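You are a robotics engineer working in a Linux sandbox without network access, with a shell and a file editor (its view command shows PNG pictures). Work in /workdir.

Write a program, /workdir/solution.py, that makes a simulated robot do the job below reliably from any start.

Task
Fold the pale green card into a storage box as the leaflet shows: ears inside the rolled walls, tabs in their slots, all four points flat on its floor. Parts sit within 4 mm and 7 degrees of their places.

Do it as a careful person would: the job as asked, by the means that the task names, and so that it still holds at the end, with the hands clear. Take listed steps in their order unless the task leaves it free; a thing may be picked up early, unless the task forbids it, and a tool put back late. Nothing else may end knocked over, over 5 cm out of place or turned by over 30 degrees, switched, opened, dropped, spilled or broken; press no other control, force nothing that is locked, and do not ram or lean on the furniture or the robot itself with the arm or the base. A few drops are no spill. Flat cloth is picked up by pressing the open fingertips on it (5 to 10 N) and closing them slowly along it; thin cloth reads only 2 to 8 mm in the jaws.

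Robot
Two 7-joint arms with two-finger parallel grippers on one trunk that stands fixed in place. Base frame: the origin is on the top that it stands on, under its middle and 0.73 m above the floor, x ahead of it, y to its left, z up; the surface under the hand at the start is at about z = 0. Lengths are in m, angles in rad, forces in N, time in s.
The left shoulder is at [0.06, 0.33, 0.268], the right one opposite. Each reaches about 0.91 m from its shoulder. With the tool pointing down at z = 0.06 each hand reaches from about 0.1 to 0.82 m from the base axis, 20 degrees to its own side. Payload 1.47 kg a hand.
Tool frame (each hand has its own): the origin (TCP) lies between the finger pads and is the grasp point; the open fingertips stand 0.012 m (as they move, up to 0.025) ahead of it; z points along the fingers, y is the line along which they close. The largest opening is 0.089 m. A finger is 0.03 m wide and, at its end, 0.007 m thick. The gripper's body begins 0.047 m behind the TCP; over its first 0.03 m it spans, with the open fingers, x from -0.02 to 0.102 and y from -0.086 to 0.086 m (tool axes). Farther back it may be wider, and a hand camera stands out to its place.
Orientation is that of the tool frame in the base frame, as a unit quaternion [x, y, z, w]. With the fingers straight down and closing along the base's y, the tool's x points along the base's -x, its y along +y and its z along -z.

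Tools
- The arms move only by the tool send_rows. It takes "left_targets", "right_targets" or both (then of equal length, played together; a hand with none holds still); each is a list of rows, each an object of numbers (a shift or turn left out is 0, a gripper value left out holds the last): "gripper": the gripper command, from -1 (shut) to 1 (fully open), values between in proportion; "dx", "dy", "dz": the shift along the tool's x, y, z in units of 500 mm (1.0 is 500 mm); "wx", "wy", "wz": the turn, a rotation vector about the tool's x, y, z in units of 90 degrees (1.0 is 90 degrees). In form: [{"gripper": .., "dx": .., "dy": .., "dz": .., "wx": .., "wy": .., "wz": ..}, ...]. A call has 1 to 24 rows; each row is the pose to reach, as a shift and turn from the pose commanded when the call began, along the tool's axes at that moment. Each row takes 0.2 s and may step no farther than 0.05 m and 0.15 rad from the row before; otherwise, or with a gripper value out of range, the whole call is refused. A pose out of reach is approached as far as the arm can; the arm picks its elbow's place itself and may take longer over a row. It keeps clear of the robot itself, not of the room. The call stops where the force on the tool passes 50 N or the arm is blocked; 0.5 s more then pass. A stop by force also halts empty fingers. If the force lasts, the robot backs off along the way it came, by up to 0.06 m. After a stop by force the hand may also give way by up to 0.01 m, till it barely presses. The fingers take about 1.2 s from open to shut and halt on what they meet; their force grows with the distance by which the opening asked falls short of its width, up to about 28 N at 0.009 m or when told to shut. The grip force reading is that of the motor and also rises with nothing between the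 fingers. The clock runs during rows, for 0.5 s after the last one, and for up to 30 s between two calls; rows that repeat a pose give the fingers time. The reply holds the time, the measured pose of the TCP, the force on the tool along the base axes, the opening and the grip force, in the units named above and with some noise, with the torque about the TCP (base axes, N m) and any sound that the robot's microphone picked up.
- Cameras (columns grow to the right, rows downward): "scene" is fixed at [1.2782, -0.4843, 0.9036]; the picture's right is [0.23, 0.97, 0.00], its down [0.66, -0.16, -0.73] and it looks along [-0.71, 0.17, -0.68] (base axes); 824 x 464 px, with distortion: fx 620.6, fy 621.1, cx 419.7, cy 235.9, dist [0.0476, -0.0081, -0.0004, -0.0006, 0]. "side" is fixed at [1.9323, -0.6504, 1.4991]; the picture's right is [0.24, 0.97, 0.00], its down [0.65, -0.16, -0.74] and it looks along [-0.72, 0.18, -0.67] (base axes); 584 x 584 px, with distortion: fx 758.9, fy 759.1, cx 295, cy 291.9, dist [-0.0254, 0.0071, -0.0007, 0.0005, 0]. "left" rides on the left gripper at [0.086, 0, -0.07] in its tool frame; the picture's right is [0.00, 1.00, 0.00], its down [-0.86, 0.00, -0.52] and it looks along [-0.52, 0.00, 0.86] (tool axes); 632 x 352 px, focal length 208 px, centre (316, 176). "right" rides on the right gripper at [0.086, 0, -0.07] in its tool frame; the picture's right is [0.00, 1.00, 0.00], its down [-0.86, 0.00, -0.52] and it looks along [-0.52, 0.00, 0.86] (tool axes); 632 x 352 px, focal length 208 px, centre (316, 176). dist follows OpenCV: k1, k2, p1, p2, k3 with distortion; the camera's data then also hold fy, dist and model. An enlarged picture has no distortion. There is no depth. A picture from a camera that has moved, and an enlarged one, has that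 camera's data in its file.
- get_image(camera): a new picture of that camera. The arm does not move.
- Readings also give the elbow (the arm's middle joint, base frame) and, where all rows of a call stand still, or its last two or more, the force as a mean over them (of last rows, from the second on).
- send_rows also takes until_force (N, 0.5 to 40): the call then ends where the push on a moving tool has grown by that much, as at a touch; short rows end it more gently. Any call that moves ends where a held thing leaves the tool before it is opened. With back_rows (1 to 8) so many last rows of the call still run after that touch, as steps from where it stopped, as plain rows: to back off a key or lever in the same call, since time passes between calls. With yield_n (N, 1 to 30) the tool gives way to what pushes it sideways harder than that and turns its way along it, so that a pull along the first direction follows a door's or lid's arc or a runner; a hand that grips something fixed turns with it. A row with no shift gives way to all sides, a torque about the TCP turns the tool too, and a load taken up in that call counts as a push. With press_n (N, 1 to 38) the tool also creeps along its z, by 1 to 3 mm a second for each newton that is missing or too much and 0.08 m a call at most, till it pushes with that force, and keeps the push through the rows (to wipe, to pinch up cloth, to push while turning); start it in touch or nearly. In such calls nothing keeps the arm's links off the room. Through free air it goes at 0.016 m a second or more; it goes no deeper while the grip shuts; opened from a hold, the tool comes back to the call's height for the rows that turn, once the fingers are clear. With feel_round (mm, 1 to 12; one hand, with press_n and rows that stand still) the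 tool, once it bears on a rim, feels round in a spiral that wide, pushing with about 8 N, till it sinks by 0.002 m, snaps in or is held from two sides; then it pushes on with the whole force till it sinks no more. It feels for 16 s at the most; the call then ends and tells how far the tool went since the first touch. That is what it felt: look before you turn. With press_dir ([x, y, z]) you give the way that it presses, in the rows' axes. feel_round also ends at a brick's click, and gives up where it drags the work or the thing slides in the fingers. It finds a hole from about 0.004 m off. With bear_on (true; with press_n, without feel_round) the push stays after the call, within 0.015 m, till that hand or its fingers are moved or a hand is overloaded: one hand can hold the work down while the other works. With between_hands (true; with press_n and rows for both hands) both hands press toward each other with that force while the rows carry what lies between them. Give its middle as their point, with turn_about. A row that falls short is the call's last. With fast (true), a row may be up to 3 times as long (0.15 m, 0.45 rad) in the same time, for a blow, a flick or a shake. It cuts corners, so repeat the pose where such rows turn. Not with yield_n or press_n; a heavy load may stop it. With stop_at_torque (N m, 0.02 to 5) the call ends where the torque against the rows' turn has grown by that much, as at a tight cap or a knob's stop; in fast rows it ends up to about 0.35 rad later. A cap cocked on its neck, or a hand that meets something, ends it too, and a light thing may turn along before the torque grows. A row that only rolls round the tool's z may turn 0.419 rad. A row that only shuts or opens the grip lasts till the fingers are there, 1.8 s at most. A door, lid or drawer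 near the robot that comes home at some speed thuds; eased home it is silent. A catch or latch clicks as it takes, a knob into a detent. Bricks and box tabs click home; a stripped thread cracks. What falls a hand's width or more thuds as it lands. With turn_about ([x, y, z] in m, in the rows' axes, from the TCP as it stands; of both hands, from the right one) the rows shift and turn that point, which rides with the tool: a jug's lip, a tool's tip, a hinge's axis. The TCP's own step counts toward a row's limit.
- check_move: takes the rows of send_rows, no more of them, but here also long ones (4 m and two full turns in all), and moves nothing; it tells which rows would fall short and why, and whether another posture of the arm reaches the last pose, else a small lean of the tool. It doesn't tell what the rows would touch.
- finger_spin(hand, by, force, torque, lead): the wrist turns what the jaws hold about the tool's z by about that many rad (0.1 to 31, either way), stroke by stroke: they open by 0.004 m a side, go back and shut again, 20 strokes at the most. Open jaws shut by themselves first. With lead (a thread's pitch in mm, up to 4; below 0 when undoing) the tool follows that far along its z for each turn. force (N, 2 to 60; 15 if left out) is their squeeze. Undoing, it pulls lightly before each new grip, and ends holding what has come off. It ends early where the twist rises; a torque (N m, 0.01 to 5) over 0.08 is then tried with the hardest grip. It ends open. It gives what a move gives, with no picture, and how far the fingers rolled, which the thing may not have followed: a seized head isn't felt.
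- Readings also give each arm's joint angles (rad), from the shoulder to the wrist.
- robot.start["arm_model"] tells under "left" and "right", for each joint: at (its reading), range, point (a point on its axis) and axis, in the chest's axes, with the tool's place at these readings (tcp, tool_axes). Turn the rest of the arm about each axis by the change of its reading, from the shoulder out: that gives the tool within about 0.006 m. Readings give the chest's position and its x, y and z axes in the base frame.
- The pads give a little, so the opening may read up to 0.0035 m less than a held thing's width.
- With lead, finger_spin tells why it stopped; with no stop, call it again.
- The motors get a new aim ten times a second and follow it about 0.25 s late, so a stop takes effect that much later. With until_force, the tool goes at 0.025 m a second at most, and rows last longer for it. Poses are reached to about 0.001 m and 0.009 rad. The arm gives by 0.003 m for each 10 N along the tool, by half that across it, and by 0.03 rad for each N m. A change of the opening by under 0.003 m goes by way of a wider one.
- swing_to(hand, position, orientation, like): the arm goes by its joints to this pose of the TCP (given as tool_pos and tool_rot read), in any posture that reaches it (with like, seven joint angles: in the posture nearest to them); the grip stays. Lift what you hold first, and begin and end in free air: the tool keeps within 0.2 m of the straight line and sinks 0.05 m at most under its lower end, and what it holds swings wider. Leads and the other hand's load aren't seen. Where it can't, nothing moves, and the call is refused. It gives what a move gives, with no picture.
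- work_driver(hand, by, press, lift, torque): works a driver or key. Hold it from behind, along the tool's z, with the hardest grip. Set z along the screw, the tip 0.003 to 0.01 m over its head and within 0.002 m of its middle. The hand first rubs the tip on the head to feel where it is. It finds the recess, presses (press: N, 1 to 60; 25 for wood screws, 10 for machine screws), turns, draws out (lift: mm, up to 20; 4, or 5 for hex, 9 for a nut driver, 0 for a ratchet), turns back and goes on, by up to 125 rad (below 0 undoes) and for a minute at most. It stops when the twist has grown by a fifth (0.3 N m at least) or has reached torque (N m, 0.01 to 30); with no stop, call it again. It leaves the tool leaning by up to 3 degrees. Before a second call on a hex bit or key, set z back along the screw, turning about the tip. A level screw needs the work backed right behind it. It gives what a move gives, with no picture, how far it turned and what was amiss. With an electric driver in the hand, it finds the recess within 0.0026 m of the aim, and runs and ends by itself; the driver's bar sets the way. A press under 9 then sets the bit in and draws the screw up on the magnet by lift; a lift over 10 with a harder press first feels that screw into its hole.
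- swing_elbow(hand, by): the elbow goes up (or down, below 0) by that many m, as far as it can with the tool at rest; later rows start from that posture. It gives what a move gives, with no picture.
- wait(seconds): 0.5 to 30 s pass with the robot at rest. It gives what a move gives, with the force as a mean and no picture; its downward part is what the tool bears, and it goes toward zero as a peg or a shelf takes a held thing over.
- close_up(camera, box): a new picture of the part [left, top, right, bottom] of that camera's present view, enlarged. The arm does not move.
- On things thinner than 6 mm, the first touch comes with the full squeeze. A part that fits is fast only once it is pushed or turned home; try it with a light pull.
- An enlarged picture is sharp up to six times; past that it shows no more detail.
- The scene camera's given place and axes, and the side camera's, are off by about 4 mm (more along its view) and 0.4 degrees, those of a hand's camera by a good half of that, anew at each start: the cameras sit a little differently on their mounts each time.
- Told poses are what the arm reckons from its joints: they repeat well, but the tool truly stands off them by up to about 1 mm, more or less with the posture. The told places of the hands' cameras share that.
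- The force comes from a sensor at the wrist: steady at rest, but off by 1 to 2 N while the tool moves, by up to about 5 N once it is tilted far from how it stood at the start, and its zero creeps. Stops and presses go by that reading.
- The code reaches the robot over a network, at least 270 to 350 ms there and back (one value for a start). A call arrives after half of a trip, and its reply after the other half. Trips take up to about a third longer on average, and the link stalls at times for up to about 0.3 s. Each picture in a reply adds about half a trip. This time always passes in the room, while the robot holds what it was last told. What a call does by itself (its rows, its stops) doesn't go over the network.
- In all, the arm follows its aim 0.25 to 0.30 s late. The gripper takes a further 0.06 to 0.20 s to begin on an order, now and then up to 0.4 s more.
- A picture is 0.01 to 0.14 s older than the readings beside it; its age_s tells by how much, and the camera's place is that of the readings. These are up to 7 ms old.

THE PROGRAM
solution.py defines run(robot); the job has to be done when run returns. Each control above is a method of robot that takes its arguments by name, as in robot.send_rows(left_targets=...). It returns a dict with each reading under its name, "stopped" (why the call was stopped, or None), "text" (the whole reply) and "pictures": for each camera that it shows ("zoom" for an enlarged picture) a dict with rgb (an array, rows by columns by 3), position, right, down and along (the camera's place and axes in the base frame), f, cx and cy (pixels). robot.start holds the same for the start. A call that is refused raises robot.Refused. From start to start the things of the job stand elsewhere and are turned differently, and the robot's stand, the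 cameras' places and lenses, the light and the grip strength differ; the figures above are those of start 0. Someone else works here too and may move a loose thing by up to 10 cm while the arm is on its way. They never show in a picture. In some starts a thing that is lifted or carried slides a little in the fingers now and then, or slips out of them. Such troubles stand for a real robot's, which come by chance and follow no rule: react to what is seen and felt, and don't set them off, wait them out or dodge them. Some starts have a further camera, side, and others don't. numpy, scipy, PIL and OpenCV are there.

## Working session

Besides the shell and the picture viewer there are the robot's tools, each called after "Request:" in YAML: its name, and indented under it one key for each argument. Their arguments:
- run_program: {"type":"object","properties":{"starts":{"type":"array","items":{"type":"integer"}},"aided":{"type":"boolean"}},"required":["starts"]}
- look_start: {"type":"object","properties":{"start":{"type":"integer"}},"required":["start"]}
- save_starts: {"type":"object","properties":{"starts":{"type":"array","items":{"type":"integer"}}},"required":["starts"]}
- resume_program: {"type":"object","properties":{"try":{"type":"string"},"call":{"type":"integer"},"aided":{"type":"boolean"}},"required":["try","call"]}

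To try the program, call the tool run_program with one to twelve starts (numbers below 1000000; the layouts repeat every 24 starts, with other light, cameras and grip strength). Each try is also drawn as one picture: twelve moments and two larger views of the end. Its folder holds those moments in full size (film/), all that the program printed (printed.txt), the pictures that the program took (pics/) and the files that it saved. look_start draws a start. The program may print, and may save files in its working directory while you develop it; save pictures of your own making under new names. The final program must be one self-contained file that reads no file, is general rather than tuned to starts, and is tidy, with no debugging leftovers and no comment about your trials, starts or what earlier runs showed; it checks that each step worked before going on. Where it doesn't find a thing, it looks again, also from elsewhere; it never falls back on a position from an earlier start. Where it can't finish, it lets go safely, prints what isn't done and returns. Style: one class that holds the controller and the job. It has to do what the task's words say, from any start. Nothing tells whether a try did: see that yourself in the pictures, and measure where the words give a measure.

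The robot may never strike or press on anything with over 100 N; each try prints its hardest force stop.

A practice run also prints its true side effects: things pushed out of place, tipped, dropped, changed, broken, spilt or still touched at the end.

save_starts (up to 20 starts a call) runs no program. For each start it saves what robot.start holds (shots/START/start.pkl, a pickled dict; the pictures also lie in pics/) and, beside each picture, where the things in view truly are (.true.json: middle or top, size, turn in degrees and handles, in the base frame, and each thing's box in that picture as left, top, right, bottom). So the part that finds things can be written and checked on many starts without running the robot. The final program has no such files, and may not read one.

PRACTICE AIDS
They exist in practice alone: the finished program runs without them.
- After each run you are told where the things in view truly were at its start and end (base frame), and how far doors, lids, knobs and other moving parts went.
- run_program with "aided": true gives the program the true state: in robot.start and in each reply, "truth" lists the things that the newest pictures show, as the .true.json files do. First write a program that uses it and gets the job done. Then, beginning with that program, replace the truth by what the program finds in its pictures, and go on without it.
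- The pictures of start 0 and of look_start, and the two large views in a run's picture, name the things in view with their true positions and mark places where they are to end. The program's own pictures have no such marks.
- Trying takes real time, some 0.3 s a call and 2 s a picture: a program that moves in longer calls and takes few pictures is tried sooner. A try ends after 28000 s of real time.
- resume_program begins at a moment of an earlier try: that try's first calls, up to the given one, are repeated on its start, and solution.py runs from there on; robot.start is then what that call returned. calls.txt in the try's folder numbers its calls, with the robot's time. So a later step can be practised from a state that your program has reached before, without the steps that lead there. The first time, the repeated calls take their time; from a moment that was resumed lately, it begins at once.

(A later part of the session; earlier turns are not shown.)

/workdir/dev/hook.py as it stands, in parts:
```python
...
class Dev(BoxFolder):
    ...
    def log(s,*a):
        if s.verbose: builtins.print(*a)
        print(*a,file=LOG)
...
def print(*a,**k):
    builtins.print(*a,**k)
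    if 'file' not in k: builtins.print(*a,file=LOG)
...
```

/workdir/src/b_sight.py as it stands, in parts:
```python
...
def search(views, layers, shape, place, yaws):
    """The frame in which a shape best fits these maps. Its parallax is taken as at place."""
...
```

```bash
cd /workdir && cat src/b_sight.py; cat dev/mk.py dev/m2.py dev/s.sh dev/l.sh dev/ed.py; ls dev; ls runs | tail -12; cat dev/hook.py 2>/dev/null
```

```text
def plan(view, layer):
    """A map of the view as it lies on the board's plane, all over the robot's reach."""
    x, y = np.meshgrid(*(np.arange(low, high, CELL) for low, high in PLAN))
    return sample(layer.astype(np.float32), project(view, np.dstack([x, y, np.full_like(x, BOARD_TOP)])))


def search(views, layers, shape, place, yaws):
    """The frame in which a shape best fits these maps. Its parallax is taken as at place."""
    plans = [plan(view, layer) for view, layer in zip(views, layers)]
    half, best = int(330 / CELL), (-np.inf, None)
    for yaw in yaws:
        parts, score = shape((*place[:2], yaw)), 0
        for view, evidence in zip(views, plans):
            eye = 1000 * np.asarray(view['position'])
            shadows = [eye + (part - eye) * (eye[2] - BOARD_TOP) / (eye[2] - part[:, 2:]) for part in parts]
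            mask = fill((2 * half + 1,) * 2, [(shadow[:, :2] - place[:2]) / CELL + half for shadow in shadows])
            template = 2.0 * mask - cv2.dilate(mask, np.ones((13, 13)))
            score = score + cv2.filter2D(evidence, -1, template.astype(np.float32), borderType=cv2.BORDER_CONSTANT)
        _, peak, _, (column, row) = cv2.minMaxLoc(score)
        if peak > best[0]:
            best = peak, np.array([PLAN[0][0] + column * CELL, PLAN[1][0] + row * CELL, yaw])
    return best[1]


def search_card(views, folds, place, yaws):
    layers = [1.0 * view['card'] - view['board'] for view in views]
    return search(views, layers, lambda card: card_panels(card, folds), place, yaws)


def search_board(views, card):
    """The board's frame, from its part in front of the leaflet."""
    depth, middle = (LEAFLET_FOOT - BOARD_FRONT) / 2, (LEAFLET_FOOT + BOARD_FRONT) / 2
    corners = np.array([(-1, -1, 0), (1, -1, 0), (1, 1, 0), (-1, 1, 0)]) * [BOARD_HALF_WIDTH, depth, 0]
    layers = [1.5 * (view['card'] | view['board']) - 0.5 for view in views]
    frame = search(views, layers, lambda frame: [to_base(frame, corners)], card, np.arange(0, 180, 2))
    strip = np.mgrid[-180:181:10, depth + 10:depth + 50:10, 0:1].T.reshape(1, -1, 3)

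    def yellowness(yaw):
        points = to_base((*frame[:2], yaw), strip)
        return sum(sample(view['yellow'] - np.median(view['yellow']), project(view, points)).sum() for view in views)

    frame[2] = min(frame[2], frame[2] + 180, key=yellowness)
    return np.array([*to_base(frame, (0, -middle, 0))[:2], frame[2]])


def outline(view, card, folds, mount):
    """Points on the card's outline in this view, with their outward normals in the picture.

    A flap that is half folded stands at uncertain angles, so it gives no points.
    """
    panels = card_panels(card, folds, [flap for flap in range(4) if tuple(folds[flap, :4]) in (FLAT, ROLLED)])
    corners = [project(view, panel, mount) for panel in panels]
    covered = fill(view['card'].shape, [project(view, panel, mount) for panel in card_panels(card, folds)])
    points, normals = [], []
    for panel, pixels in zip(panels, corners):
        hull = cv2.convexHull(pixels.astype(np.float32), returnPoints=False).ravel()
        for a, b in zip(hull, np.roll(hull, -1)):
            (du, dv), length = pixels[b] - pixels[a], np.linalg.norm(pixels[b] - pixels[a])
            for fraction in np.arange(2, min(length, 300) - 2, 2.5) / length:
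                points.append(panel[a] + fraction * (panel[b] - panel[a]))
                normals.append((dv / length, -du / length))
    points, normals = np.reshape(points, (-1, 3)), np.reshape(normals, (-1, 2))
    outside = project(view, points, mount)[:, None] + normals[:, None] * np.array([[2.0], [4.0]])
    free = sample(1 - covered, outside).all(1) if len(points) else []
    return points[free], normals[free]


def edges(view, card, folds, mount, span):
    """Outline points, normals and the pixels within span of them where the green ends."""
    points, normals = outline(view, card, folds, mount)
    if not len(points):
        return points, normals, normals
    pixels, offsets = project(view, points, mount), np.arange(-span - 3, span + 3.1, 0.5)
    lines = pixels[:, None] + normals[:, None] * offsets[:, None]
    green, on_card = sample(view['green'], lines), sample(view['card'].astype(np.float32), lines)
    within = sample(np.ones_like(view['green']), lines)
    drop = (green[:, 4:-8] + green[:, 2:-10] - green[:, 8:-4] - green[:, 10:-2]) / 2
    drop *= (on_card[:, 1:-11] > 0.5) & (on_card[:, 12:] < 0.5) & (within[:, 12:] > 0.99)
    at = drop.argmax(1)[:, None] + 6
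    profile = np.take_along_axis(green, at + np.arange(-5, 6), 1)
    inner, outer = profile[:, :2].mean(1), profile[:, -2:].mean(1)
    share = (profile[:, 2:-2].mean(1) - outer) / np.maximum(inner - outer, 1e-6)
    found = (drop.max(1) > 6) & (inner - outer > 6) & (share > 0) & (share < 1)
    ends = pixels + normals * (offsets[at[:, 0]] + 3.5 * (share - 0.5))[:, None]
    return points[found], normals[found], ends[found]


def fit(views, card, folds, mount, calibrate=False):
    """The card's frame from its outline, the camera's mount, and the share of the outline that fits.

    Walls may lean a little, so a miss counts for less the higher up it is.
    """
    def misses(trial):
        frame, trial_mount = trial[:3], trial[3:] if calibrate else mount
        return np.concatenate([np.sum((project(view, to_base(frame, points), trial_mount) - ends) * normals, 1)
                               / (1 + points[:, 2] / 30) for view, points, normals, ends in matches])

    def errors(trial):
        return np.r_[weights * misses(trial), 1.5 * trial[3:] / MOUNT_ERROR if calibrate else 0]

    values = np.r_[card, mount] if calibrate else card
    for span in (9, 6, 4, 3, 2, 2):
        matches = []
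        for view in views:
            points, normals, ends = edges(view, card, folds, mount, span)
            matches.append((view, to_frame(card, points), normals, ends))
        for _ in range(2):
            weights = 1 / np.hypot(1, 4 * misses(values) / span)
            values = least_squares(errors, values).x
        card, mount = values[:3], values[3:] if calibrate else mount
    expected = 0
    for view in views:
        points, normals = outline(view, card, folds, mount)
        if len(points):
            unhidden = (view['card'] | view['board']).astype(np.uint8)
            expected += int(sample(unhidden, (project(view, points, mount) - 3 * normals)[None]).sum())
    return card, mount, np.sum(np.abs(misses(values)) < 1.2) / max(expected, 80)


def agreement(view, card, folds, mount):
    """How well the picture agrees with the card folded like this."""
    mask = fill(view['card'].shape, [project(view, panel, mount) for panel in card_panels(card, folds)])
    return int(np.sum(view['card'][mask > 0])) - int(np.sum(view['board'][mask > 0]))


"""mk.py final | mk.py dev [main.py [run call]]"""
import sys,glob,pickle
src=''.join(open(f).read() for f in sorted(glob.glob('/workdir/src/[a-z]_*.py')))
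if sys.argv[1]=='dev':
    main=open(sys.argv[2]).read() if len(sys.argv)>2 else 'def main(s):\n    s.run()\n'
    state=None
    if len(sys.argv)>3:
        f=glob.glob(f'/workdir/runs/{sys.argv[3]}*/**/states.pkl',recursive=True); print(f); f=sorted(f)[0]
        state=pickle.load(open(f,'rb'))[int(sys.argv[4])]
    src+=open('/workdir/dev/hook.py').read()+f'STATE={state!r}\n'+main
open('/workdir/solution.py','w').write(src); compile(src,'solution.py','exec'); print(len(src.splitlines()),'lines')
VARIANT={}; MISHAPS=3
TAB={(0.4611,-0.0337):(50,17),(0.4617,-0.0331):(60,17),(0.4623,-0.0086):(55,20),(0.4042,0.4972):(60,17),(0.3898,0.5086):(50,15),(0.3469,0.4062):(55,20)}
def main(s):
    p=s.robot.start['left_tool_pos']; k=min(TAB,key=lambda k:np.hypot(k[0]-p[0],k[1]-p[1]))
    VARIANT.update(angle=TAB[k][0],force=TAB[k][1]); print(VARIANT)
    s.run(); s.snap('end',0,25,70)
#!/bin/bash
# s.sh run start : compact trace
grep -E 'snap|depth|seat|click|look|leant|held|!!|Trouble|  FH|ears|short|reach' runs/$(printf %03d $1)_start$2/log.txt | grep -v '^    \[[0-9]*\] [lr] tip' | grep -v '> fold' | sed 's/  */ /g; s/card \[.*err//; s/snap //; s/ q \[.*//' | sed -E 's/,8[0-9],8[0-9]( |$)/ /g' | cut -c1-${3:-110} | awk '{k=$0; sub(/^ *\[[0-9]+\] /,"",k); if(k!=last)print; last=k}' | tr '\n' ';'; echo
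#!/bin/bash
# l.sh run start [from to]
f=/workdir/runs/$(printf %03d $1)_start$2/log.txt; [ -f $f ] || f=$(ls -d /workdir/runs/$(printf %03d $1)_*/log.txt | head -1)
if [ -n "$3" ]; then awk -v a=$3 -v b=${4:-9999} '{match($0,/[0-9]+/); n=substr($0,RSTART,RLENGTH)+0; if(n>=a&&n<=b)print}' $f | sed 's/ FH.*//; s/  */ /g' | cut -c1-150; else grep -v '^    ' $f | grep -v '> fold_\|> hold\|edge \[' | cut -c1-200; fi
def sub(p,a,b,n=1):
    s=open(p).read(); assert s.count(a)>=1,(p,a); open(p,'w').write(s.replace(a,b) if n==0 else s.replace(a,b,n))
def between(p,a,b,new):
    s=open(p).read(); i=s.index(a); j=s.index(b,i) if b else len(s); open(p,'w').write(s[:i]+new+s[j:])
H,S,R,J=['/workdir/src/'+f for f in('a_head.py','b_sight.py','c_robot.py','d_job.py')]
b.sh
chainsim.py
clear.py
clear2.py
e1.py
e10.py
e11.py
e12.py
e13.py
e14.py
e15.py
e16.py
e17.py
e18.py
e19.py
e2.py
e20.py
e21.py
e22.py
e23.py
e24.py
e25.py
e26.py
e27.py
e28.py
e29.py
e3.py
e4.py
e5.py
e6.py
e7.py
e8.py
e9.py
ed.py
geo.py
hook.py
ikmap.py
kin.py
l.sh
lib0.py
m1.py
m2.py
mk.py
mont.py
ov.py
q.py
rect.py
s.sh
shots.py
tcls.py
tf.py
tv.py
tv2.py
053_start0
053_start1
053_start16
053_start17
053_start2
053_start4
054_start0
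054_start1
054_start16
054_start17
054_start2
054_start4


# ---------------- dev hook ----------------
import pickle, traceback
np.set_printoptions(precision=1, suppress=True, linewidth=170)
LOC={'floor':(0,0),'left wall':(80,0),'right wall':(-80,0),'left rim':(107.5,0),'right rim':(-107.5,0),'back wall':(0,-80),'front wall':(0,80),'back rim':(0,-107.5),'front rim':(0,107.5),'left inner wall':(133.5,0),'right inner wall':(-133.5,0),'back inner wall':(0,-133.5),'front inner wall':(0,133.5)}
PIV={'left wall':(55,0),'right wall':(-55,0),'back wall':(0,-55),'front wall':(0,55)}
KEEP=('aim','grip','shoulder','worker','holder','card','home','board','station','mount','folds','holding','clicked')
class Dev(BoxFolder):
    def __init__(s,robot,state=None):
        s.n=0; s.seen={}; s.states={}; s.verbose=False; s.snapping=False; s.depth=0
        if state:
            s.robot=robot; s.readings=dict(state['readings']); s.readings.update(robot.start); s.n=state['n']
            for k,v in state.items():
                if k not in('readings','n'): setattr(s,k,v)
        else: super().__init__(robot)
    def call(s,control,**kw):
        s.n+=1
        rep=super().call(control,**kw)
        tr=rep.get('truth')
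        if tr:
            if isinstance(tr,dict): tr=tr.get('things',tr)
            s.seen={t['name'].replace('pale green storage box','').strip() or 'floor':t for t in tr}
        ex=[l for l in rep['text'].split('\n') if l and not l.startswith(('time_s','left_','right_','chest','left joints allow','right joints allow')) and 'cx and cy' not in l]
        ex=[l for l in ex if l!='taken' and 'by as much as was asked' not in l and not('until_force' in kw and 'stopped' in l.lower())]
        ex=[l for l in ex if 'hardest press' not in l]
        if ex and control in('send_rows','swing_elbow'): s.log(f'  <{s.n}>',' | '.join(ex)[:260])
        return rep
    def move(s,hand,poses,step=40.0,gripping=False,**o):
        r=super().move(hand,poses,step,gripping,**o)
        if s.holder and s.station is not None:
            K=s.frame_now(); p,R=s.pose(hand); A=np.array([heading(K[2]),heading(K[2]+90),UP])
            s.log(f'    [{s.n}] {hand[0]} tip',to_frame(K,p+R[:,2]*finger_reach(s.opening(hand))),'err',A@(p-s.aim[hand][0]),'F',A@s.force(hand),'o',round(s.opening(hand),1),'FH',A@s.force(s.holder),'q',np.array(s.readings[hand+'_joint angles'])[[2,4,5,6]])
        if s.snapping and hand==s.worker and len(poses)>4: s.snap()
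        s.save(); return r
    def log(s,*a):
        if s.verbose: builtins.print(*a)
        print(*a,file=LOG)
    def frame_now(s):
        return flap_frame(s.card,min(range(4),key=lambda f:abs(wrap(s.card[2]+90*f-s.station[2]))))
    def save(s):
        st={k:getattr(s,k) for k in KEEP+EXTRA if hasattr(s,k)}; st['n']=s.n
        st['readings']={k:v for k,v in s.readings.items() if k not in('pictures','truth','text')}
        s.states[s.n]=pickle.dumps(st)
    def true_card(s):
        T=s.seen; A=[];B=[]
        for k,t in T.items():
            side=k.split()[0]
            if k in PIV and 'pivot' in t: A.append(PIV[k]); B.append(t['pivot'])
            flat=abs(T.get(side+' wall',{'now':9}).get('now',9))<1.5 and abs(t.get('now',0))<1.5
            if k in LOC and (k=='floor' or flat): A.append(LOC[k]); B.append(t['centre'])
        if len(A)<2: return None
        A=np.array([complex(*a) for a in A]); B=np.array([complex(*a[:2]) for a in B])*1e3
        r=np.sum((B-B.mean())*np.conj(A-A.mean())); r/=abs(r); c=B.mean()-r*A.mean()
        return np.array([c.real,c.imag,np.degrees(np.angle(r))])
    def angles(s):
        out=[]
        for side in ('left','right','back','front'):
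            a=[s.seen.get(f'{side} {p}',{}).get('now') for p in ('wall','rim','inner wall','point')+(('near ear','far ear') if side in('left','right') else ())]
            if any(v and abs(v)>1 for v in a): out.append(side[0]+':'+','.join('?' if v is None else str(round(v)) for v in a))
        return ' '.join(out)+(f" tilt {s.seen['floor'].get('tilt')}" if s.seen.get('floor',{}).get('tilt') else '')
    def report(s,tag):
        T=s.true_card(); e=''
        if T is not None and s.card is not None:
            e=s.card-T; e[2]=wrap(2*e[2])/2
        b=np.r_[to_frame(s.board,to_base(s.card,(0,0,0)))[:2],wrap(s.card[2]-s.board[2])] if s.board is not None else ''
        s.log(f"[{s.n} t{s.readings['time_s']:.0f}] {tag} card {b} err {e} {s.angles()}"); s.save()
    def snap(s,tag='',x=40,z=25,half=90):
        c=s.__dict__.setdefault('_scene',None) or s.call('get_image',camera='scene')['pictures']['scene']; s._scene=c
        P=to_base(s.frame_now(),(x,0,z)); u,w=project(c,P); a=c['f']*half/np.linalg.norm(P-1000*np.array(c['position'])); H,W=c['rgb'].shape[:2]; b=a*W/H
        s.call('close_up',camera='scene',box=[int(max(0,u-b)),int(max(0,w-a)),int(min(W,u+b)),int(min(H,w+a))]); s.log(f'    [{s.n}] snap {tag}',s.angles()); s.save()
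EXTRA=()
import io,builtins
LOG=io.StringIO()
def print(*a,**k):
    builtins.print(*a,**k)
    if 'file' not in k: builtins.print(*a,file=LOG)
_fit=fit
def fit(views,card,folds,mount,calibrate=False):
    r=_fit(views,card,folds,mount,calibrate); Q.append(round(float(r[2]),2)); return r
Q=[]
SNAP=('crease_flap','roll_flap')
def traced(name):
    f=getattr(BoxFolder,name)
    def g(s,*a,**k):
        if name not in('look','catch_edge'): s.log(f"[{s.n}] > {name}",[x for x in a if not callable(x)])
        s.save(); Q.clear()
        if name in SNAP: s.snapping=True
        try: r=f(s,*a,**k)
        except RuntimeError as e: print(f'[{s.n}] !! {name}: {e}'); raise
        finally:
            if name in SNAP: s.snapping=False
        if name in('look','calibrate','fold_ears'): s.report(f'{name} q{Q} {s.folds[:,0]}'+(f' mount {s.mount}' if name=='calibrate' else '')+(f' ears {s.folds[a[0],4:]}' if name=='fold_ears' else ''))
        if name=='catch_edge': s.log(f'[{s.n}]   edge',np.array(r))
        if name=='hold': K=s.frame_now(); s.log('  FH',np.array([heading(K[2]),heading(K[2]+90),UP])@s.force(s.holder),'q',np.array(s.readings[s.holder+'_joint angles']))
        return r
    setattr(Dev,name,g)
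for _n in ('look','calibrate','hold','drag','carry','catch_edge','fold_ear','fold_ears','pinch_point','crease_flap','roll_flap','fold_flap'):
    if hasattr(BoxFolder,_n): traced(_n)
def run(robot):
    s=Dev(robot,STATE and pickle.loads(STATE))
    try: main(s)
    except Exception as e:
        print(traceback.format_exc()[-500:] if not isinstance(e,RuntimeError) else 'GAVE UP')
        try: s.snap('fail')
        except Exception: pass
    finally: print('END',s.n,s.angles(),s.folds[:,0]); pickle.dump(s.states,open('states.pkl','wb')); open('log.txt','w').write(LOG.getvalue())
```

```bash
cd /workdir && dev/l.sh 54 1 305 325
```

```text
[305 t638] look q[0.93] [88. 48. 88. 0.] card [ 34.2 -93.6 134.6] err [ 0.2 -0.2 0. ] l:90,90,89,-89,81,? r:88,92,87,-87,84,83 f:43,?,?,?
[305] > roll_flap [1]
 [306] l tip [192.5 -0.3 129.6] err [ 0.6 -0.3 -0.2] F [ 0.5 0.2 -0.1] o 87.5
 [307] snap l:90,90,89,-89,81,? r:88,92,87,-87,84,83 f:?,?,29,-52
 [308] l tip [191.3 -0.1 129.9] err [-0.7 -0. 0.1] F [ 0.2 0.1 -0.3] o 87.5
 [309] l tip [114. 0.2 78.1] err [-1. 0.2 0.3] F [0.3 0.1 0.2] o 87.5
 [310] l tip [58.1 0.6 36.9] err [-0.3 0.6 -0.1] F [0.5 0.2 1. ] o 88.0
 [311] snap l:90,90,89,-89,?,90 r:88,92,87,-87,90,83 f:90,57,58,-52
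 [312] l tip [45.9 0.4 5.6] err [-0.2 0.4 4.6] F [-2.5 3.2 13.8] o 21.9
 [313] snap l:90,92,87,-89,?,90 r:88,94,85,-87,90,83 f:90,93,70,-73
 <314> stopped in row 3 (left hand): the held thing left the tool; the commanded pose is now the measured one
 <315> stops so far: 1, the hardest at 50 N | stopped in row 5 (left hand): the force on the tool passed its limit at 50 N (the readings are from afte
[315] !! roll_flap: the left arm fell short of its aim (stopped in row 5 (left hand): the force on the tool passed its limit at 50 N (the readings are
[315] !! fold_flap: the left arm fell short of its aim (stopped in row 5 (left hand): the force on the tool passed its limit at 50 N (the readings are
 <316> stops so far: 1, the hardest at 50 N
 [316] l tip [49.7 0.5 11.2] err [-0.6 -0.2 -0.1] F [ 0.1 0.1 -0.3] o 45.6
 <317> stops so far: 1, the hardest at 50 N
 [317] l tip [ 49.3 -0.2 158.1] err [-1. -0.8 0.4] F [-0. 0.1 -0.2] o 45.6
 <318> stops so far: 1, the hardest at 50 N
 [318] r tip [-24.3 49.7 99.5] err [-1.4 -1.6 -0.6] F [0.1 0. 0. ] o 0.0
 <319> right hand out of reach, approached as far as the arm can: row 4 (row 4: the arm would meet the other arm; short by 0.006 m and 0.017 rad) | st
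 <320> stops so far: 1, the hardest at 50 N
 [320] l tip [ -0.7 0. 191.1] err [-0.7 -0. 0.1] F [0.4 0.1 0. ] o 0.0
 <321> stops so far: 1, the hardest at 50 N
 [321] l tip [ -0.7 0. 191.1] err [-0.7 -0. 0.1] F [ 0.2 0.2 -0.1] o 0.0
[322 t670] look q[0.99, 0.99] [88. 88. 88. 0.] card [ 35.4 -92.6 134.2] err [ 0.5 0. -0. ] l:90,94,85,?,?,? r:88,96,83,?,89,83 f:89,74,102,?
[322] > fold_flap [3]
[322] > carry [array([351.3, 419.1, 179. ])]
 <323> stops so far: 1, the hardest at 50 N
 [323] l tip [-0.8 52.4 78.7] err [-0.7 -0. -0. ] F [0.3 0. 0. ] o 40.0
 <324> stops so far: 1, the hardest at 50 N
 [324] l tip [ 0.6 52.2 78.6] err [ 0.5 -0.4 -0.1] F [0.1 0.2 0. ] o 40.0
 <325> stops so far: 1, the hardest at 50 N
 [325] l tip [ 0.4 52.4 28.7] err [ 0.3 -0.2 -0. ] F [ 0.2 0. -0.1] o 40.0
```

```bash
cd /workdir && for s in 0 17 2 1 16 4; do echo "== $s"; grep -nE "roll_flap|seat|click|held" runs/054_start$s/log.txt | cut -c1-140 | sed 's/  */ /g' | head -40; done; sed -n 312,318p runs/054_start1/calls.txt | cut -c1-400
```

```text
== 0
133:[125] > roll_flap [0]
142: <134> heard: click
147:seat True 3.5 [-1.2 -0.2 9.3] True
292:[273] > roll_flap [2]
303: <284> heard: click
305:seat True 4.2 [-0.9 -0.9 9.6] True
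383:[355] > roll_flap [1]
392: <364> heard: click
397:seat True 3.9 [-0.9 -1.2 11. ] True
474:[439] > roll_flap [3]
483: <448> heard: click
487:seat True 4.4 [-2.8 -0.4 11.4] True
== 17
130:[121] > roll_flap [0]
139: <130> heard: click
145:seat True 3.1 [-1. -1. 9.2] True
268:[250] > roll_flap [2]
277: <259> heard: click | stopped in row 14 (right hand): the held thing left the tool; the commanded pose is now the measured one
282:seat True 3.7 [-1.7 -0.6 10.3] True
360:[334] > roll_flap [1]
369: <343> heard: click | stopped in row 15 (right hand): the held thing left the tool; the commanded pose is now the measured one
374:seat True 3.5 [-1.4 0.8 9.7] True
452:[419] > roll_flap [3]
461: <428> heard: click | stopped in row 13 (right hand): the held thing left the tool; the commanded pose is now the measured one
467:seat True 3.6 [-1.8 -0.7 11.1] True
== 2
122:[114] > roll_flap [0]
134:seat False 5.2 [-0.6 -1. 11.2] False
163:[148] > roll_flap [0]
172: <157> heard: click | stopped in row 15 (right hand): the held thing left the tool; the commanded pose is now the measured one
177:seat True 3.7 [-1.3 -1.6 12. ] True
290:[265] > roll_flap [2]
301: <276> heard: click
305:seat True 3.5 [-1.1 -0.4 9.5] True
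380:[346] > roll_flap [1]
392:seat False 5.4 [-2.1 -0.1 9.9] False
470:[430] > roll_flap [3]
479: <439> heard: click | stopped in row 15 (right hand): the held thing left the tool; the commanded pose is now the measured one
484:seat True 4.7 [-2.5 -1.3 10. ] True
== 1
103:[98] > roll_flap [0]
112: <107> stopped in row 11 (left hand): the held thing left the tool; the commanded pose is now the measured one
113: <108> heard: click
117:seat True 3.6 [-2.1 -0.8 10.5] True
240:[224] > roll_flap [2]
251: <235> heard: click
253:seat True 3.5 [-2.2 -1. 10.2] True
330:[305] > roll_flap [1]
339: <314> stopped in row 3 (left hand): the held thing left the tool; the commanded pose is now the measured one
341:[315] !! roll_flap: the left arm fell short of its aim (stopped in row 5 (left hand): the force on the tool passed its limit at 50 N (th
476:[383] > roll_flap [3]
490: <392> heard: click | stops so far: 1, the hardest at 50 N
495:seat True 4.1 [-1.8 -0.9 9.8] True
== 16
121:[115] > roll_flap [0]
130: <124> heard: click
134:seat True 3.0 [-1.7 -1.6 9.9] True
250:[232] > roll_flap [2]
259: <241> heard: click | stopped in row 13 (left hand): the held thing left the tool; the commanded pose is now the measured one
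263:seat True 3.2 [-5.8 -1.5 12.2] True
333:[307] > roll_flap [1]
342: <316> heard: click
346:seat True 3.7 [-2.1 0. 9.2] True
417:[383] > roll_flap [3]
426: <392> heard: click
430:seat True 4.1 [-3.7 -1.5 12.3] True
== 4
100:[95] > roll_flap [0]
109: <104> heard: click
113:seat True 2.9 [-2.2 -1.7 9.2] True
237:[221] > roll_flap [2]
246: <230> stopped in row 4 (left hand): the held thing left the tool; the commanded pose is now the measured one
247: <231> heard: click | stopped in row 9 (left hand): the held thing left the tool; the commanded pose is now the measured one
251:seat True 3.6 [-2.4 -1.2 9.9] True
323:[299] > roll_flap [1]
330: <306> stopped in row 22 (left hand): the held thing left the tool; the commanded pose is now the measured one
333: <309> heard: click
337:seat True 3.8 [-1.9 -1.3 9.4] True
412:[380] > roll_flap [3]
421: <389> heard: click
425:seat True 4.1 [-3.9 -1.2 12.5] True
312 656.6 s send_rows
313 656.9 s close_up
314 658.3 s send_rows
315 660.0 s send_rows
316 661.7 s send_rows
317 663.4 s send_rows
318 665.2 s send_rows
```

```bash
cd /workdir && for a in "0 125 142" "0 355 372" "0 439 455" "17 334 350" "17 419 436" "2 114 130" "2 346 362" "2 430 446" "4 380 396"; do set -- $a; echo "== $a"; dev/l.sh 54 $1 $2 $3 | sed -E 's/(l|r):[0-9]+,[0-9?]+,[0-9?]+,[-0-9?]+,[0-9?]+,[0-9?]+ //g' | tail -n +6 | cut -c1-120; done
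```

```text
== 0 125 142
 [129] r tip [114. -0.7 77.6] err [-1. -0.6 -0.2] F [-0.2 0. 0.2] o 87.6
 [130] r tip [58. -0. 36.9] err [-0.5 0. -0.1] F [-0.2 -0.3 0.6] o 88.0
 [131] snap l:91,33,82,-53,82,83
 [132] r tip [46.4 -0.1 3. ] err [ 0.1 -0.1 1.9] F [-0.7 0.3 5.1] o 23.2
 [133] snap l:92,71,101,-81,82,83
 <134> heard: click
 [134] r tip [53.6 -0.1 5.2] err [ 0.8 -0.1 5.1] F [-3.1 -1. 11.7] o 5.6
 [135] snap l:89,82,99,-89,82,83
 [136] r tip [53.8 0. 4. ] err [1.2 0. 4. ] F [-0.8 -0.3 8.8] o 11.6
 [137] r tip [53.9 0. 3.5] err [1.3 0. 4.2] F [-1.2 -0.2 9.3] o 11.6
 [138] r tip [53.9 0. 3.5] err [1.3 0. 4.2] F [-1.3 0. 9.4] o 11.6
 [139] snap l:89,92,90,-90,82,83
 [140] r tip [56.6 -1.1 99.6] err [-1. -1.1 -0.4] F [-0.2 -0.2 -0.2] o 45.2
 [141] snap l:89,92,88,-88,82,83
 [142] r tip [ 56.9 -0.5 157.7] err [-0.7 -0.5 0.1] F [-0.3 -0.2 -0.2] o 45.2
== 0 355 372
 [359] r tip [114.5 0.6 77.8] err [-0.5 0.6 -0.2] F [ 0.4 -0.1 -0.2] o 88.0
 [360] r tip [58.5 -0.4 37.9] err [ 0. -0.4 0.9] F [ 0.4 -0.3 0.3] o 88.0
 [361] snap f:90,40,74,-52
 [362] r tip [47.2 0.2 3.8] err [1. 0.1 2.7] F [-0.9 -1.1 5.5] o 23.6
 [363] snap f:90,69,103,-82
 <364> heard: click
 [364] r tip [52. 0.1 4.1] err [-0.7 0. 4.2] F [-6.2 -0.1 12.2] o 8.4
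 [365] snap f:89,88,92,-89
 [366] r tip [53.8 0.2 4.1] err [1.4 0.1 4.1] F [-0.5 -0.6 7.8] o 10.8
 [367] r tip [53.8 0.2 3.9] err [1.3 0.1 5.1] F [-0.9 -1.2 11. ] o 10.8
 [368] r tip [53.8 0.2 3.8] err [1.3 0.1 5. ] F [-1.1 -1.2 10.8] o 10.8
 [369] snap f:89,93,87,-90
 [370] r tip [ 57.6 -0.2 100. ] err [ 0.1 -0.2 -0. ] F [ 0.3 -0. -0.9] o 44.8
 [371] snap l:?,89,?,?,82,89 f:89,93,86,-88
 [372] r tip [ 57.3 -0.9 157.3] err [-0.2 -0.8 -0.3] F [ 0.3 -0.1 -1. ] o 44.8
== 0 439 455
 [443] r tip [115. -0.4 77.7] err [-0. -0.3 -0.3] F [ 0.6 0.1 -0.5] o 88.0
 [444] r tip [58.8 0.1 37.2] err [0.3 0.2 0.2] F [0.2 0.7 0.4] o 88.0
 [445] snap r:?,90,?,?,?,89 b:90,35,81,-53 f:90,91,88,-88
 [446] r tip [46.8 0.6 2.9] err [0.5 0.7 1.8] F [-0.9 -0.4 5.2] o 23.6
 [447] snap l:?,89,90,-87,90,89 r:?,?,90,-87,?,90 b:90,54,121,-80 f:90,91,88,?
 <448> heard: click
 [448] r tip [52.7 0.3 4.4] err [-0. 0.4 4.5] F [-5.3 -1. 13.9] o 8.4
 [449] snap l:?,89,90,-87,89,89 r:?,?,90,-87,?,89 b:90,82,98,-88 f:90,91,88,?
 [450] r tip [54. 0.4 4.4] err [1.4 0.4 4.4] F [-2.8 -0.4 11.4] o 10.8
 [451] r tip [54. 0.4 4.3] err [1.4 0.4 4.3] F [-2.8 -0.4 11.3] o 10.8
 [452] snap l:?,89,90,-87,89,89 r:?,?,90,-87,?,89 b:90,83,98,-88 f:90,91,88,?
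 [453] r tip [56.9 -0.7 99.9] err [-0.7 -0.7 -0.1] F [ 0.5 0.2 -1.2] o 44.8
 [454] snap r:?,?,?,?,89,89 b:89,81,98,? f:90,91,88,-88
 [455] r tip [ 57.3 0.5 158. ] err [-0.3 0.5 0.4] F [ 0.8 0.1 -0.9] o 44.8
== 17 334 350
 [338] r tip [115.3 0. 77.6] err [ 0.2 0. -0.3] F [0.1 0.1 0.7] o 87.7
 [339] r tip [58. 0.3 36.3] err [-0.5 0.3 -0.7] F [-0.2 0.2 0.7] o 88.0
 [340] snap f:90,57,58,-51
 [341] r tip [47. 0.6 5.5] err [0.9 0.5 4.4] F [-4.7 -0.6 13.3] o 24.0
 [342] snap f:90,98,63,-71
 <343> heard: click | stopped in row 15 (right hand): the held thing left the tool; the commanded pose is now the measur
 [343] r tip [53.5 0.7 3.7] err [0. 0. 0.] F [-1.2 -0. 1.8] o 6.4
 [344] snap f:89,93,88,-90
 [345] r tip [54.8 0.5 3.7] err [2.3 0.4 3.7] F [-0.2 0.7 6. ] o 11.2
 [346] r tip [55.2 0.5 3.5] err [2.7 0.4 5.7] F [-1.4 0.8 9.7] o 11.5
 [347] r tip [55.2 0.5 3.5] err [2.7 0.4 5.7] F [-1.4 0.7 9.5] o 11.5
 [348] snap f:89,94,85,-89
 [349] r tip [ 58.4 -0.1 100.6] err [ 0.9 -0.1 0.6] F [-0.2 0.3 -0.1] o 45.1
 [350] snap l:?,95,?,?,83,89 f:89,94,85,-88
== 17 419 436
 [423] r tip [114.4 -0.7 78.5] err [-0.5 -0.7 0.4] F [0.4 0.1 0.5] o 88.3
 [424] r tip [57.6 0.3 38.5] err [-0.8 0.3 1.4] F [ 0.4 -0.3 1.9] o 88.3
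 [425] snap r:?,95,?,?,?,89 b:87,90,21,-50 f:90,93,86,-89
 [426] r tip [46.8 -0.1 5.6] err [ 0.7 -0.1 4.6] F [-1.1 -0.2 7.9] o 22.4
 [427] snap l:?,95,84,-88,89,89 r:?,?,84,-88,?,89 b:89,95,69,-73 f:90,93,86,?
 <428> heard: click | stopped in row 13 (right hand): the held thing left the tool; the commanded pose is now the measur
 [429] r tip [52.3 -0.5 3.8] err [-0.5 -0.5 3.8] F [-6.7 -0.1 11.1] o 7.2
 [430] snap l:?,95,84,-88,89,89 r:?,?,84,-88,?,89 b:89,91,90,-89 f:90,93,86,?
 [431] r tip [53.8 -0.5 3.7] err [ 1.2 -0.5 3.7] F [-1.4 -0.4 8.7] o 10.9
 [432] r tip [53.8 -0.5 3.7] err [ 1.2 -0.5 4.4] F [-1.4 -0.3 8.8] o 10.9
 [433] r tip [53.9 -0.5 3.6] err [ 1.3 -0.5 5. ] F [-1.8 -0.7 11.1] o 10.9
 [434] r tip [53.9 -0.5 3.6] err [ 1.3 -0.5 5. ] F [-1.9 -0.6 11. ] o 10.9
 [435] snap l:?,95,84,-88,89,89 r:?,?,84,-88,?,89 b:89,94,87,-90 f:90,93,86,?
 [436] r tip [57. 0.1 98.8] err [-0.6 0.1 -1.2] F [-0.1 0.1 -0.2] o 45.1
== 2 114 130
 [118] r tip [114. -0.3 78.5] err [-1. -0.3 0.4] F [ 0.3 -0.5 0. ] o 88.3
 [119] r tip [58.1 -0.1 37.6] err [-0.3 -0.1 0.3] F [-0.1 -0. 0.4] o 88.8
 [120] snap l:91,30,84,-53,82,86
 [121] r tip [46.4 -0.4 3.6] err [ 0.2 -0.3 2.5] F [ 1. -0.2 5.1] o 23.2
 [122] snap l:92,68,102,-79,82,86
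 [123] r tip [53.2 -0.3 5.4] err [ 0.6 -0.3 5.5] F [-2.5 -0.6 12.9] o 7.9
 [124] snap l:89,73,105,-85,82,86
 [125] r tip [54. -0.4 5.2] err [ 1.6 -0.5 5.2] F [-0.5 -1. 11.2] o 11.2
 [126] r tip [54. -0.5 5.2] err [ 1.6 -0.5 5.2] F [-0.6 -1. 11.2] o 11.2
 [127] snap l:86,77,102,-82,82,86
 [128] r tip [ 57.3 -0.3 100. ] err [-0.3 -0.3 -0. ] F [ 0.6 -0.7 -0.2] o 44.9
 [129] snap l:56,44,62,-55,82,86
 [130] r tip [ 57.3 -0.1 157.5] err [-0.1 -0.1 -0.1] F [ 0.6 -0.3 -0.4] o 44.9
== 2 346 362
 [350] r tip [114.8 -0.1 78.2] err [-0.2 -0.1 0.1] F [ 0.5 -0.5 0.4] o 88.3
 [351] r tip [58.5 0. 37.6] err [0. 0.1 0.5] F [-0.1 -0.6 0.8] o 88.3
 [352] snap f:90,42,72,-53
 [353] r tip [47.7 0.3 4.2] err [1.3 0.3 3.1] F [-1.3 0.1 6.5] o 23.2
 [354] snap f:90,74,96,-80
 [355] r tip [52.7 0.1 5.4] err [-0. 0.1 5.5] F [-6.3 -1.6 13.7] o 7.6
 [356] snap f:90,73,105,-86
 [357] r tip [54.3 0.3 5.4] err [1.8 0.3 5.4] F [-2.1 -0.2 9.9] o 10.8
 [358] r tip [54.3 0.3 5.4] err [1.8 0.3 5.4] F [-2.1 -0.1 9.9] o 10.8
 [359] snap f:90,73,105,-86
 [360] r tip [ 57.6 -0.5 100.8] err [ 0.1 -0.5 0.7] F [ 0. -0.2 -0.4] o 45.6
 [361] snap l:?,94,?,?,82,89 f:89,69,103,-79
 [362] r tip [ 57. -0.6 157.8] err [-0.5 -0.5 0.1] F [ 0.4 -0.8 -0.1] o 45.6
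== 2 430 446
 [434] r tip [114.8 0.8 78.1] err [-0.2 0.8 -0. ] F [ 0.3 -0.4 0.7] o 88.3
 [435] r tip [57.9 -0.3 38. ] err [-0.5 -0.3 0.7] F [ 0.2 -0.1 1.2] o 88.8
 [436] snap r:?,94,85,?,?,90 b:90,42,72,-53 f:90,76,97,?
 [437] r tip [46.7 0.4 3.9] err [0.6 0.3 2.8] F [-0. -1.2 5.6] o 22.8
 [438] snap l:?,94,85,-87,90,89 r:?,?,85,-87,?,90 b:90,72,100,-82 f:90,76,97,?
 <439> heard: click | stopped in row 15 (right hand): the held thing left the tool; the commanded pose is now the measur
 [439] r tip [50.7 0.5 4.5] err [0. 0. 0.] F [ 0.1 -0.3 0.6] o 21.1
 [440] snap l:?,94,85,-87,89,89 r:?,?,85,-87,?,89 b:89,81,98,-87 f:90,76,97,?
 [441] r tip [54.1 -0. 4.7] err [ 1.7 -0. 4.7] F [-1.2 -1.4 7.9] o 10.8
 [442] r tip [54.3 0. 4.7] err [1.9 0. 5.9] F [-2.4 -1.4 10. ] o 11.2
 [443] r tip [54.3 0. 4.6] err [1.9 0. 5.8] F [-2.5 -1.3 10.1] o 11.2
 [444] snap l:?,94,85,-87,89,89 r:?,?,85,-87,?,89 b:90,83,97,-89 f:90,76,97,?
 [445] r tip [ 58.2 -0.7 100.5] err [ 0.6 -0.7 0.5] F [ 0.5 -0.3 0.2] o 44.9
 [446] snap r:?,?,?,?,89,89 b:89,82,97,? f:90,76,97,-80
== 4 380 396
 [384] l tip [114.5 0.2 78.2] err [-0.4 0.2 0.3] F [0.2 0. 0.9] o 87.9
 [385] l tip [58.5 -0.3 38. ] err [ 0.1 -0.4 0.9] F [0.5 0.3 1.4] o 88.4
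 [386] snap l:?,89,91,?,90,90 r:?,92,?,?,90,90 b:90,40,75,-52 f:90,85,94,-89
 [387] l tip [45.1 -0.3 3.5] err [-1. -0.3 2.4] F [-0.3 2. 5.9] o 23.7
 [388] snap l:?,?,91,-86,89,90 b:89,65,108,-78 f:90,85,94,?
 <389> heard: click
 [389] l tip [52.1 -0.6 4.3] err [-0.5 -0.7 4.3] F [-2.3 3.4 14. ] o 7.3
 [390] snap l:?,88,91,-86,89,90 r:?,?,87,-87,?,89 b:89,89,91,-89 f:90,85,94,?
 [391] l tip [52.8 -0.4 4.1] err [ 0.5 -0.5 4.1] F [-1.4 3.8 12.5] o 11.2
 [392] l tip [52.8 -0.4 4.1] err [ 0.5 -0.5 4.1] F [-1.2 4. 12. ] o 11.2
 [393] snap l:?,88,91,-86,89,90 r:?,?,87,-87,?,89 b:89,90,91,-89 f:90,85,94,?
 [394] l tip [ 56.7 0.1 100.7] err [-0.7 0.1 0.8] F [0.9 0.1 0.4] o 44.7
 [395] snap r:?,92,?,?,90,89 b:89,89,91,? f:90,85,94,-89
 [396] l tip [ 57.2 0.2 157.8] err [-0.2 0.2 0.3] F [ 0.4 -0.3 0.8] o 44.7
```

```bash
cd /workdir && cat > dev/walls.py <<'E'
"""walls.py run [starts]: one line per wall"""
import sys,re,glob
run='%03d'%int(sys.argv[1])
for d in sorted(glob.glob(f'/workdir/runs/{run}_start*'),key=lambda d:int(d.split('start')[1])):
    st=d.split('start')[1]
    if sys.argv[2:] and st not in sys.argv[2:]: continue
    try: L=open(d+'/log.txt').read().split('\n')
    except Exception: print(st,'no log'); continue
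    print('==',st,L[0][:60] if L[0].startswith('{') else '')
    last={}; out=''; phase=None; done=set()
    for l in L:
        if '> crease_flap' in l: out=''; phase='c'; cur=None
        if '> roll_flap' in l: out+=' |R'; phase='r'
        if l.startswith(('depth','seat','ramp')): out+=' <'+re.sub(r'\s+',' ',l.replace('depth','d').replace('ramp','').replace('True','T').replace('False','F'))+'>'
        if 'click' in l and 'heard' in l: out+=' K'
        if 'held thing' in l: out+=' h'
        if '!!' in l and 'fold_flap' not in l: print('   ',out,'\n   ',l[:170]); out=''
        if 'snap' in l and phase:
            for s,a in re.findall(r'([lrbf]):([-0-9?,]+)',l):
                if s not in done:
                    a=a.split(',')[:4]
                    if a[0] not in '?' and a[1]!='?' and (abs(int(a[1]))>3): cur=s; t=','.join(a[1:3]); out+=' '+t if not out.endswith(t) else ''
        if ' look ' in l and phase=='r':
            print('  ',cur,out); out=''; phase=None
            m=re.search(r'\] \[([^\]]*)\]',l)
            if m and len([x for x in m.group(1).split() if float(x)==88])>len(done): done.add(cur)
    print('  ',[l for l in L if l.startswith('END')][0][:150])
E
python dev/walls.py 54
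```

```text
== 0 {'angle': 50, 'force': 17}
   l  27,16 <d 5.0 57.5 36.3 15.1> 28,29 22,82 22,57 |R 33,82 71,101 K 82,99 <seat T 3.5 [-1.2 -0.2 9.3] T> 92,90 92,88
   r  30,15 <d 6.7 57.5 37.6 16.0> 33,25 21,84 22,58 19,46 |R 19,46 36,82 73,98 75,103 K <seat T 4.2 [-0.9 -0.9 9.6] T> 92,90 91,88
   f  21,15 <d 3.3 57.5 35.8 15.6> 38,18 31,69 27,51 |R 40,74 69,103 K 88,92 <seat T 3.9 [-0.9 -1.2 11. ] T> 93,87 93,86
   b  25,16 <d 4.5 57.5 36.6 15.2> 35,22 27,75 24,56 |R 35,81 54,121 K 82,98 <seat T 4.4 [-2.8 -0.4 11.4] T> 83,98 81,98
   END 462 l:88,89,90,?,89,? r:88,90,90,?,89,89 b:89,81,98,? f:89,91,88,? [88. 88. 88. 88.]
== 1 {'angle': 60, 'force': 17}
   l  38,16 <d 5.7 66.0 39.8 16.3> 26,40 26,78 28,52 |R 39,74 76,91 h K 96,85 <seat T 3.6 [-2.1 -0.8 10.5] T> 96,83
   r  38,15 <d 6.0 66.0 40.9 16.3> 23,43 24,80 26,54 22,43 |R 42,77 80,86 74,104 K <seat T 3.5 [-2.2 -1. 10.2] T> 93,88 92,87
     34,16 <d 4.9 67.5 38.8 15.9> 45,19 41,59 36,43 |R 57,58 93,70 h 
    [315] !! roll_flap: the left arm fell short of its aim (stopped in row 5 (left hand): the force on the tool passed its limit at 50 N (the readings are from after the stop
   f 
   b  36,16 <d 4.5 67.5 39.6 16.8> 45,20 38,64 34,48 |R 51,64 85,80 K 85,95 <seat T 4.1 [-1.8 -0.9 9.8] T> 86,93
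   END 406 l:88,96,84,?,89,? r:88,96,84,?,89,89 b:89,86,93,? f:89,78,95,? [88. 88. 88. 88.]
== 2 {'angle': 55, 'force': 20}
   l  38,16 <d 8.6 62.5 35.3 18.2> 18,88 20,59 |R 30,84 68,102 73,105 <seat F 5.2 [-0.6 -1. 11.2] F> 77,102 44,62
   l  |R 52,70 82,82 K h 93,88 <seat T 3.7 [-1.3 -1.6 12. ] T> 96,85 95,84
   r  35,15 <d 6.3 61.0 37.0 15.0> 44,16 26,78 27,52 24,42 |R 24,42 43,74 81,84 76,102 K <seat T 3.5 [-1.1 -0.4 9.5] T> 92,89 92,87
   f  32,16 <d 5.1 61.0 37.0 14.4> 41,19 32,70 29,51 |R 42,72 74,96 73,105 <seat F 5.4 [-2.1 -0.1 9.9] F> 73,105 69,103
   b  32,16 <d 4.3 61.0 37.0 15.6> 42,18 32,71 29,51 |R 42,72 72,100 K h 81,98 <seat T 4.7 [-2.5 -1.3 10. ] T> 83,97 82,97
   END 454 l:88,94,85,?,89,89 r:88,94,85,?,?,89 b:89,82,97,? f:89,74,98,? [88. 88. 88. 88.]
== 4 {'angle': 55, 'force': 20}
   l  38,14 <d 10.8 62.5 36.4 17.2> 10,53 23,82 22,57 |R 33,82 72,99 K 82,99 <seat T 2.9 [-2.2 -1.7 9.2] T> 91,91 90,90
   r  35,15 <d 10.6 64.0 36.1 18.7> 21,83 20,60 16,45 |R 32,82 72,98 h K h 95,86 <seat T 3.6 [-2.4 -1.2 9.9] T> 95,84
   f  31,17 <d 9.9 62.5 36.6 19.1> 35,26 29,73 27,54 |R 38,76 h 72,101 K 81,100 <seat T 3.8 [-1.9 -1.3 9.4] T> 84,96 84,95
   b  30,16 <d 8.5 64.0 36.6 19.2> 36,24 28,73 27,52 |R 40,75 65,108 K 89,91 <seat T 4.1 [-3.9 -1.2 12.5] T> 90,91 89,91
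   END 403 l:88,88,91,?,89,? r:88,92,87,?,89,89 b:89,89,91,? f:89,85,94,? [88. 88. 88. 88.]
== 16 {'angle': 50, 'force': 15}
   r  30,17 <d 11.3 54.5 42.3 14.1> 28,28 25,80 21,58 |R 31,83 60,113 K 95,86 <seat T 3.0 [-1.7 -1.6 9.9] T> 95,84
   l  29,15 <d 9.7 54.5 43.0 14.8> 35,20 24,81 21,58 17,43 |R 34,81 73,98 K h 95,86 <seat T 3.2 [-5.8 -1.5 12.2] T> 96,84
   b  29,16 <d 8.8 54.5 43.0 14.4> 36,20 28,76 25,56 |R 36,78 56,115 K 86,95 <seat T 3.7 [-2.1 0. 9.2] T> 86,94
   f  28,16 <d 10.7 54.5 42.8 13.6> 35,20 25,80 24,57 |R 34,81 53,122 K 86,95 <seat T 4.1 [-3.7 -1.5 12.3] T> 87,94 85,94
   END 406 l:88,93,87,?,?,89 r:89,89,90,?,89,89 b:89,86,93,? f:89,85,94,? [88. 88. 88. 88.]
== 17 {'angle': 60, 'force': 17}
   l  42,15 <d 8.3 67.5 35.9 15.3> 44,22 30,73 31,50 |R 44,69 80,85 K 82,100 <seat T 3.1 [-1. -1. 9.2] T> 95,86 94,85
   r  42,16 <d 7.4 67.5 36.8 16.0> 39,27 25,79 27,52 24,43 |R 24,43 43,74 80,86 K h 93,88 <seat T 3.7 [-1.7 -0.6 10.3] T> 95,86 95,84
   f  38,15 <d 8.0 67.5 36.3 15.6> 47,18 44,58 36,43 |R 57,58 98,63 K h 93,88 <seat T 3.5 [-1.4 0.8 9.7] T> 94,85
   b  40,15 <d 4.0 67.5 36.3 16.3> 50,14 82,14 73,6 |R 90,21 95,69 K h 91,90 <seat T 3.6 [-1.8 -0.7 11.1] T> 94,87 93,86
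   END 445 l:89,95,84,?,89,89 r:89,95,84,?,?,89 b:89,93,86,? f:89,93,86,? [88. 88. 88. 88.]
```

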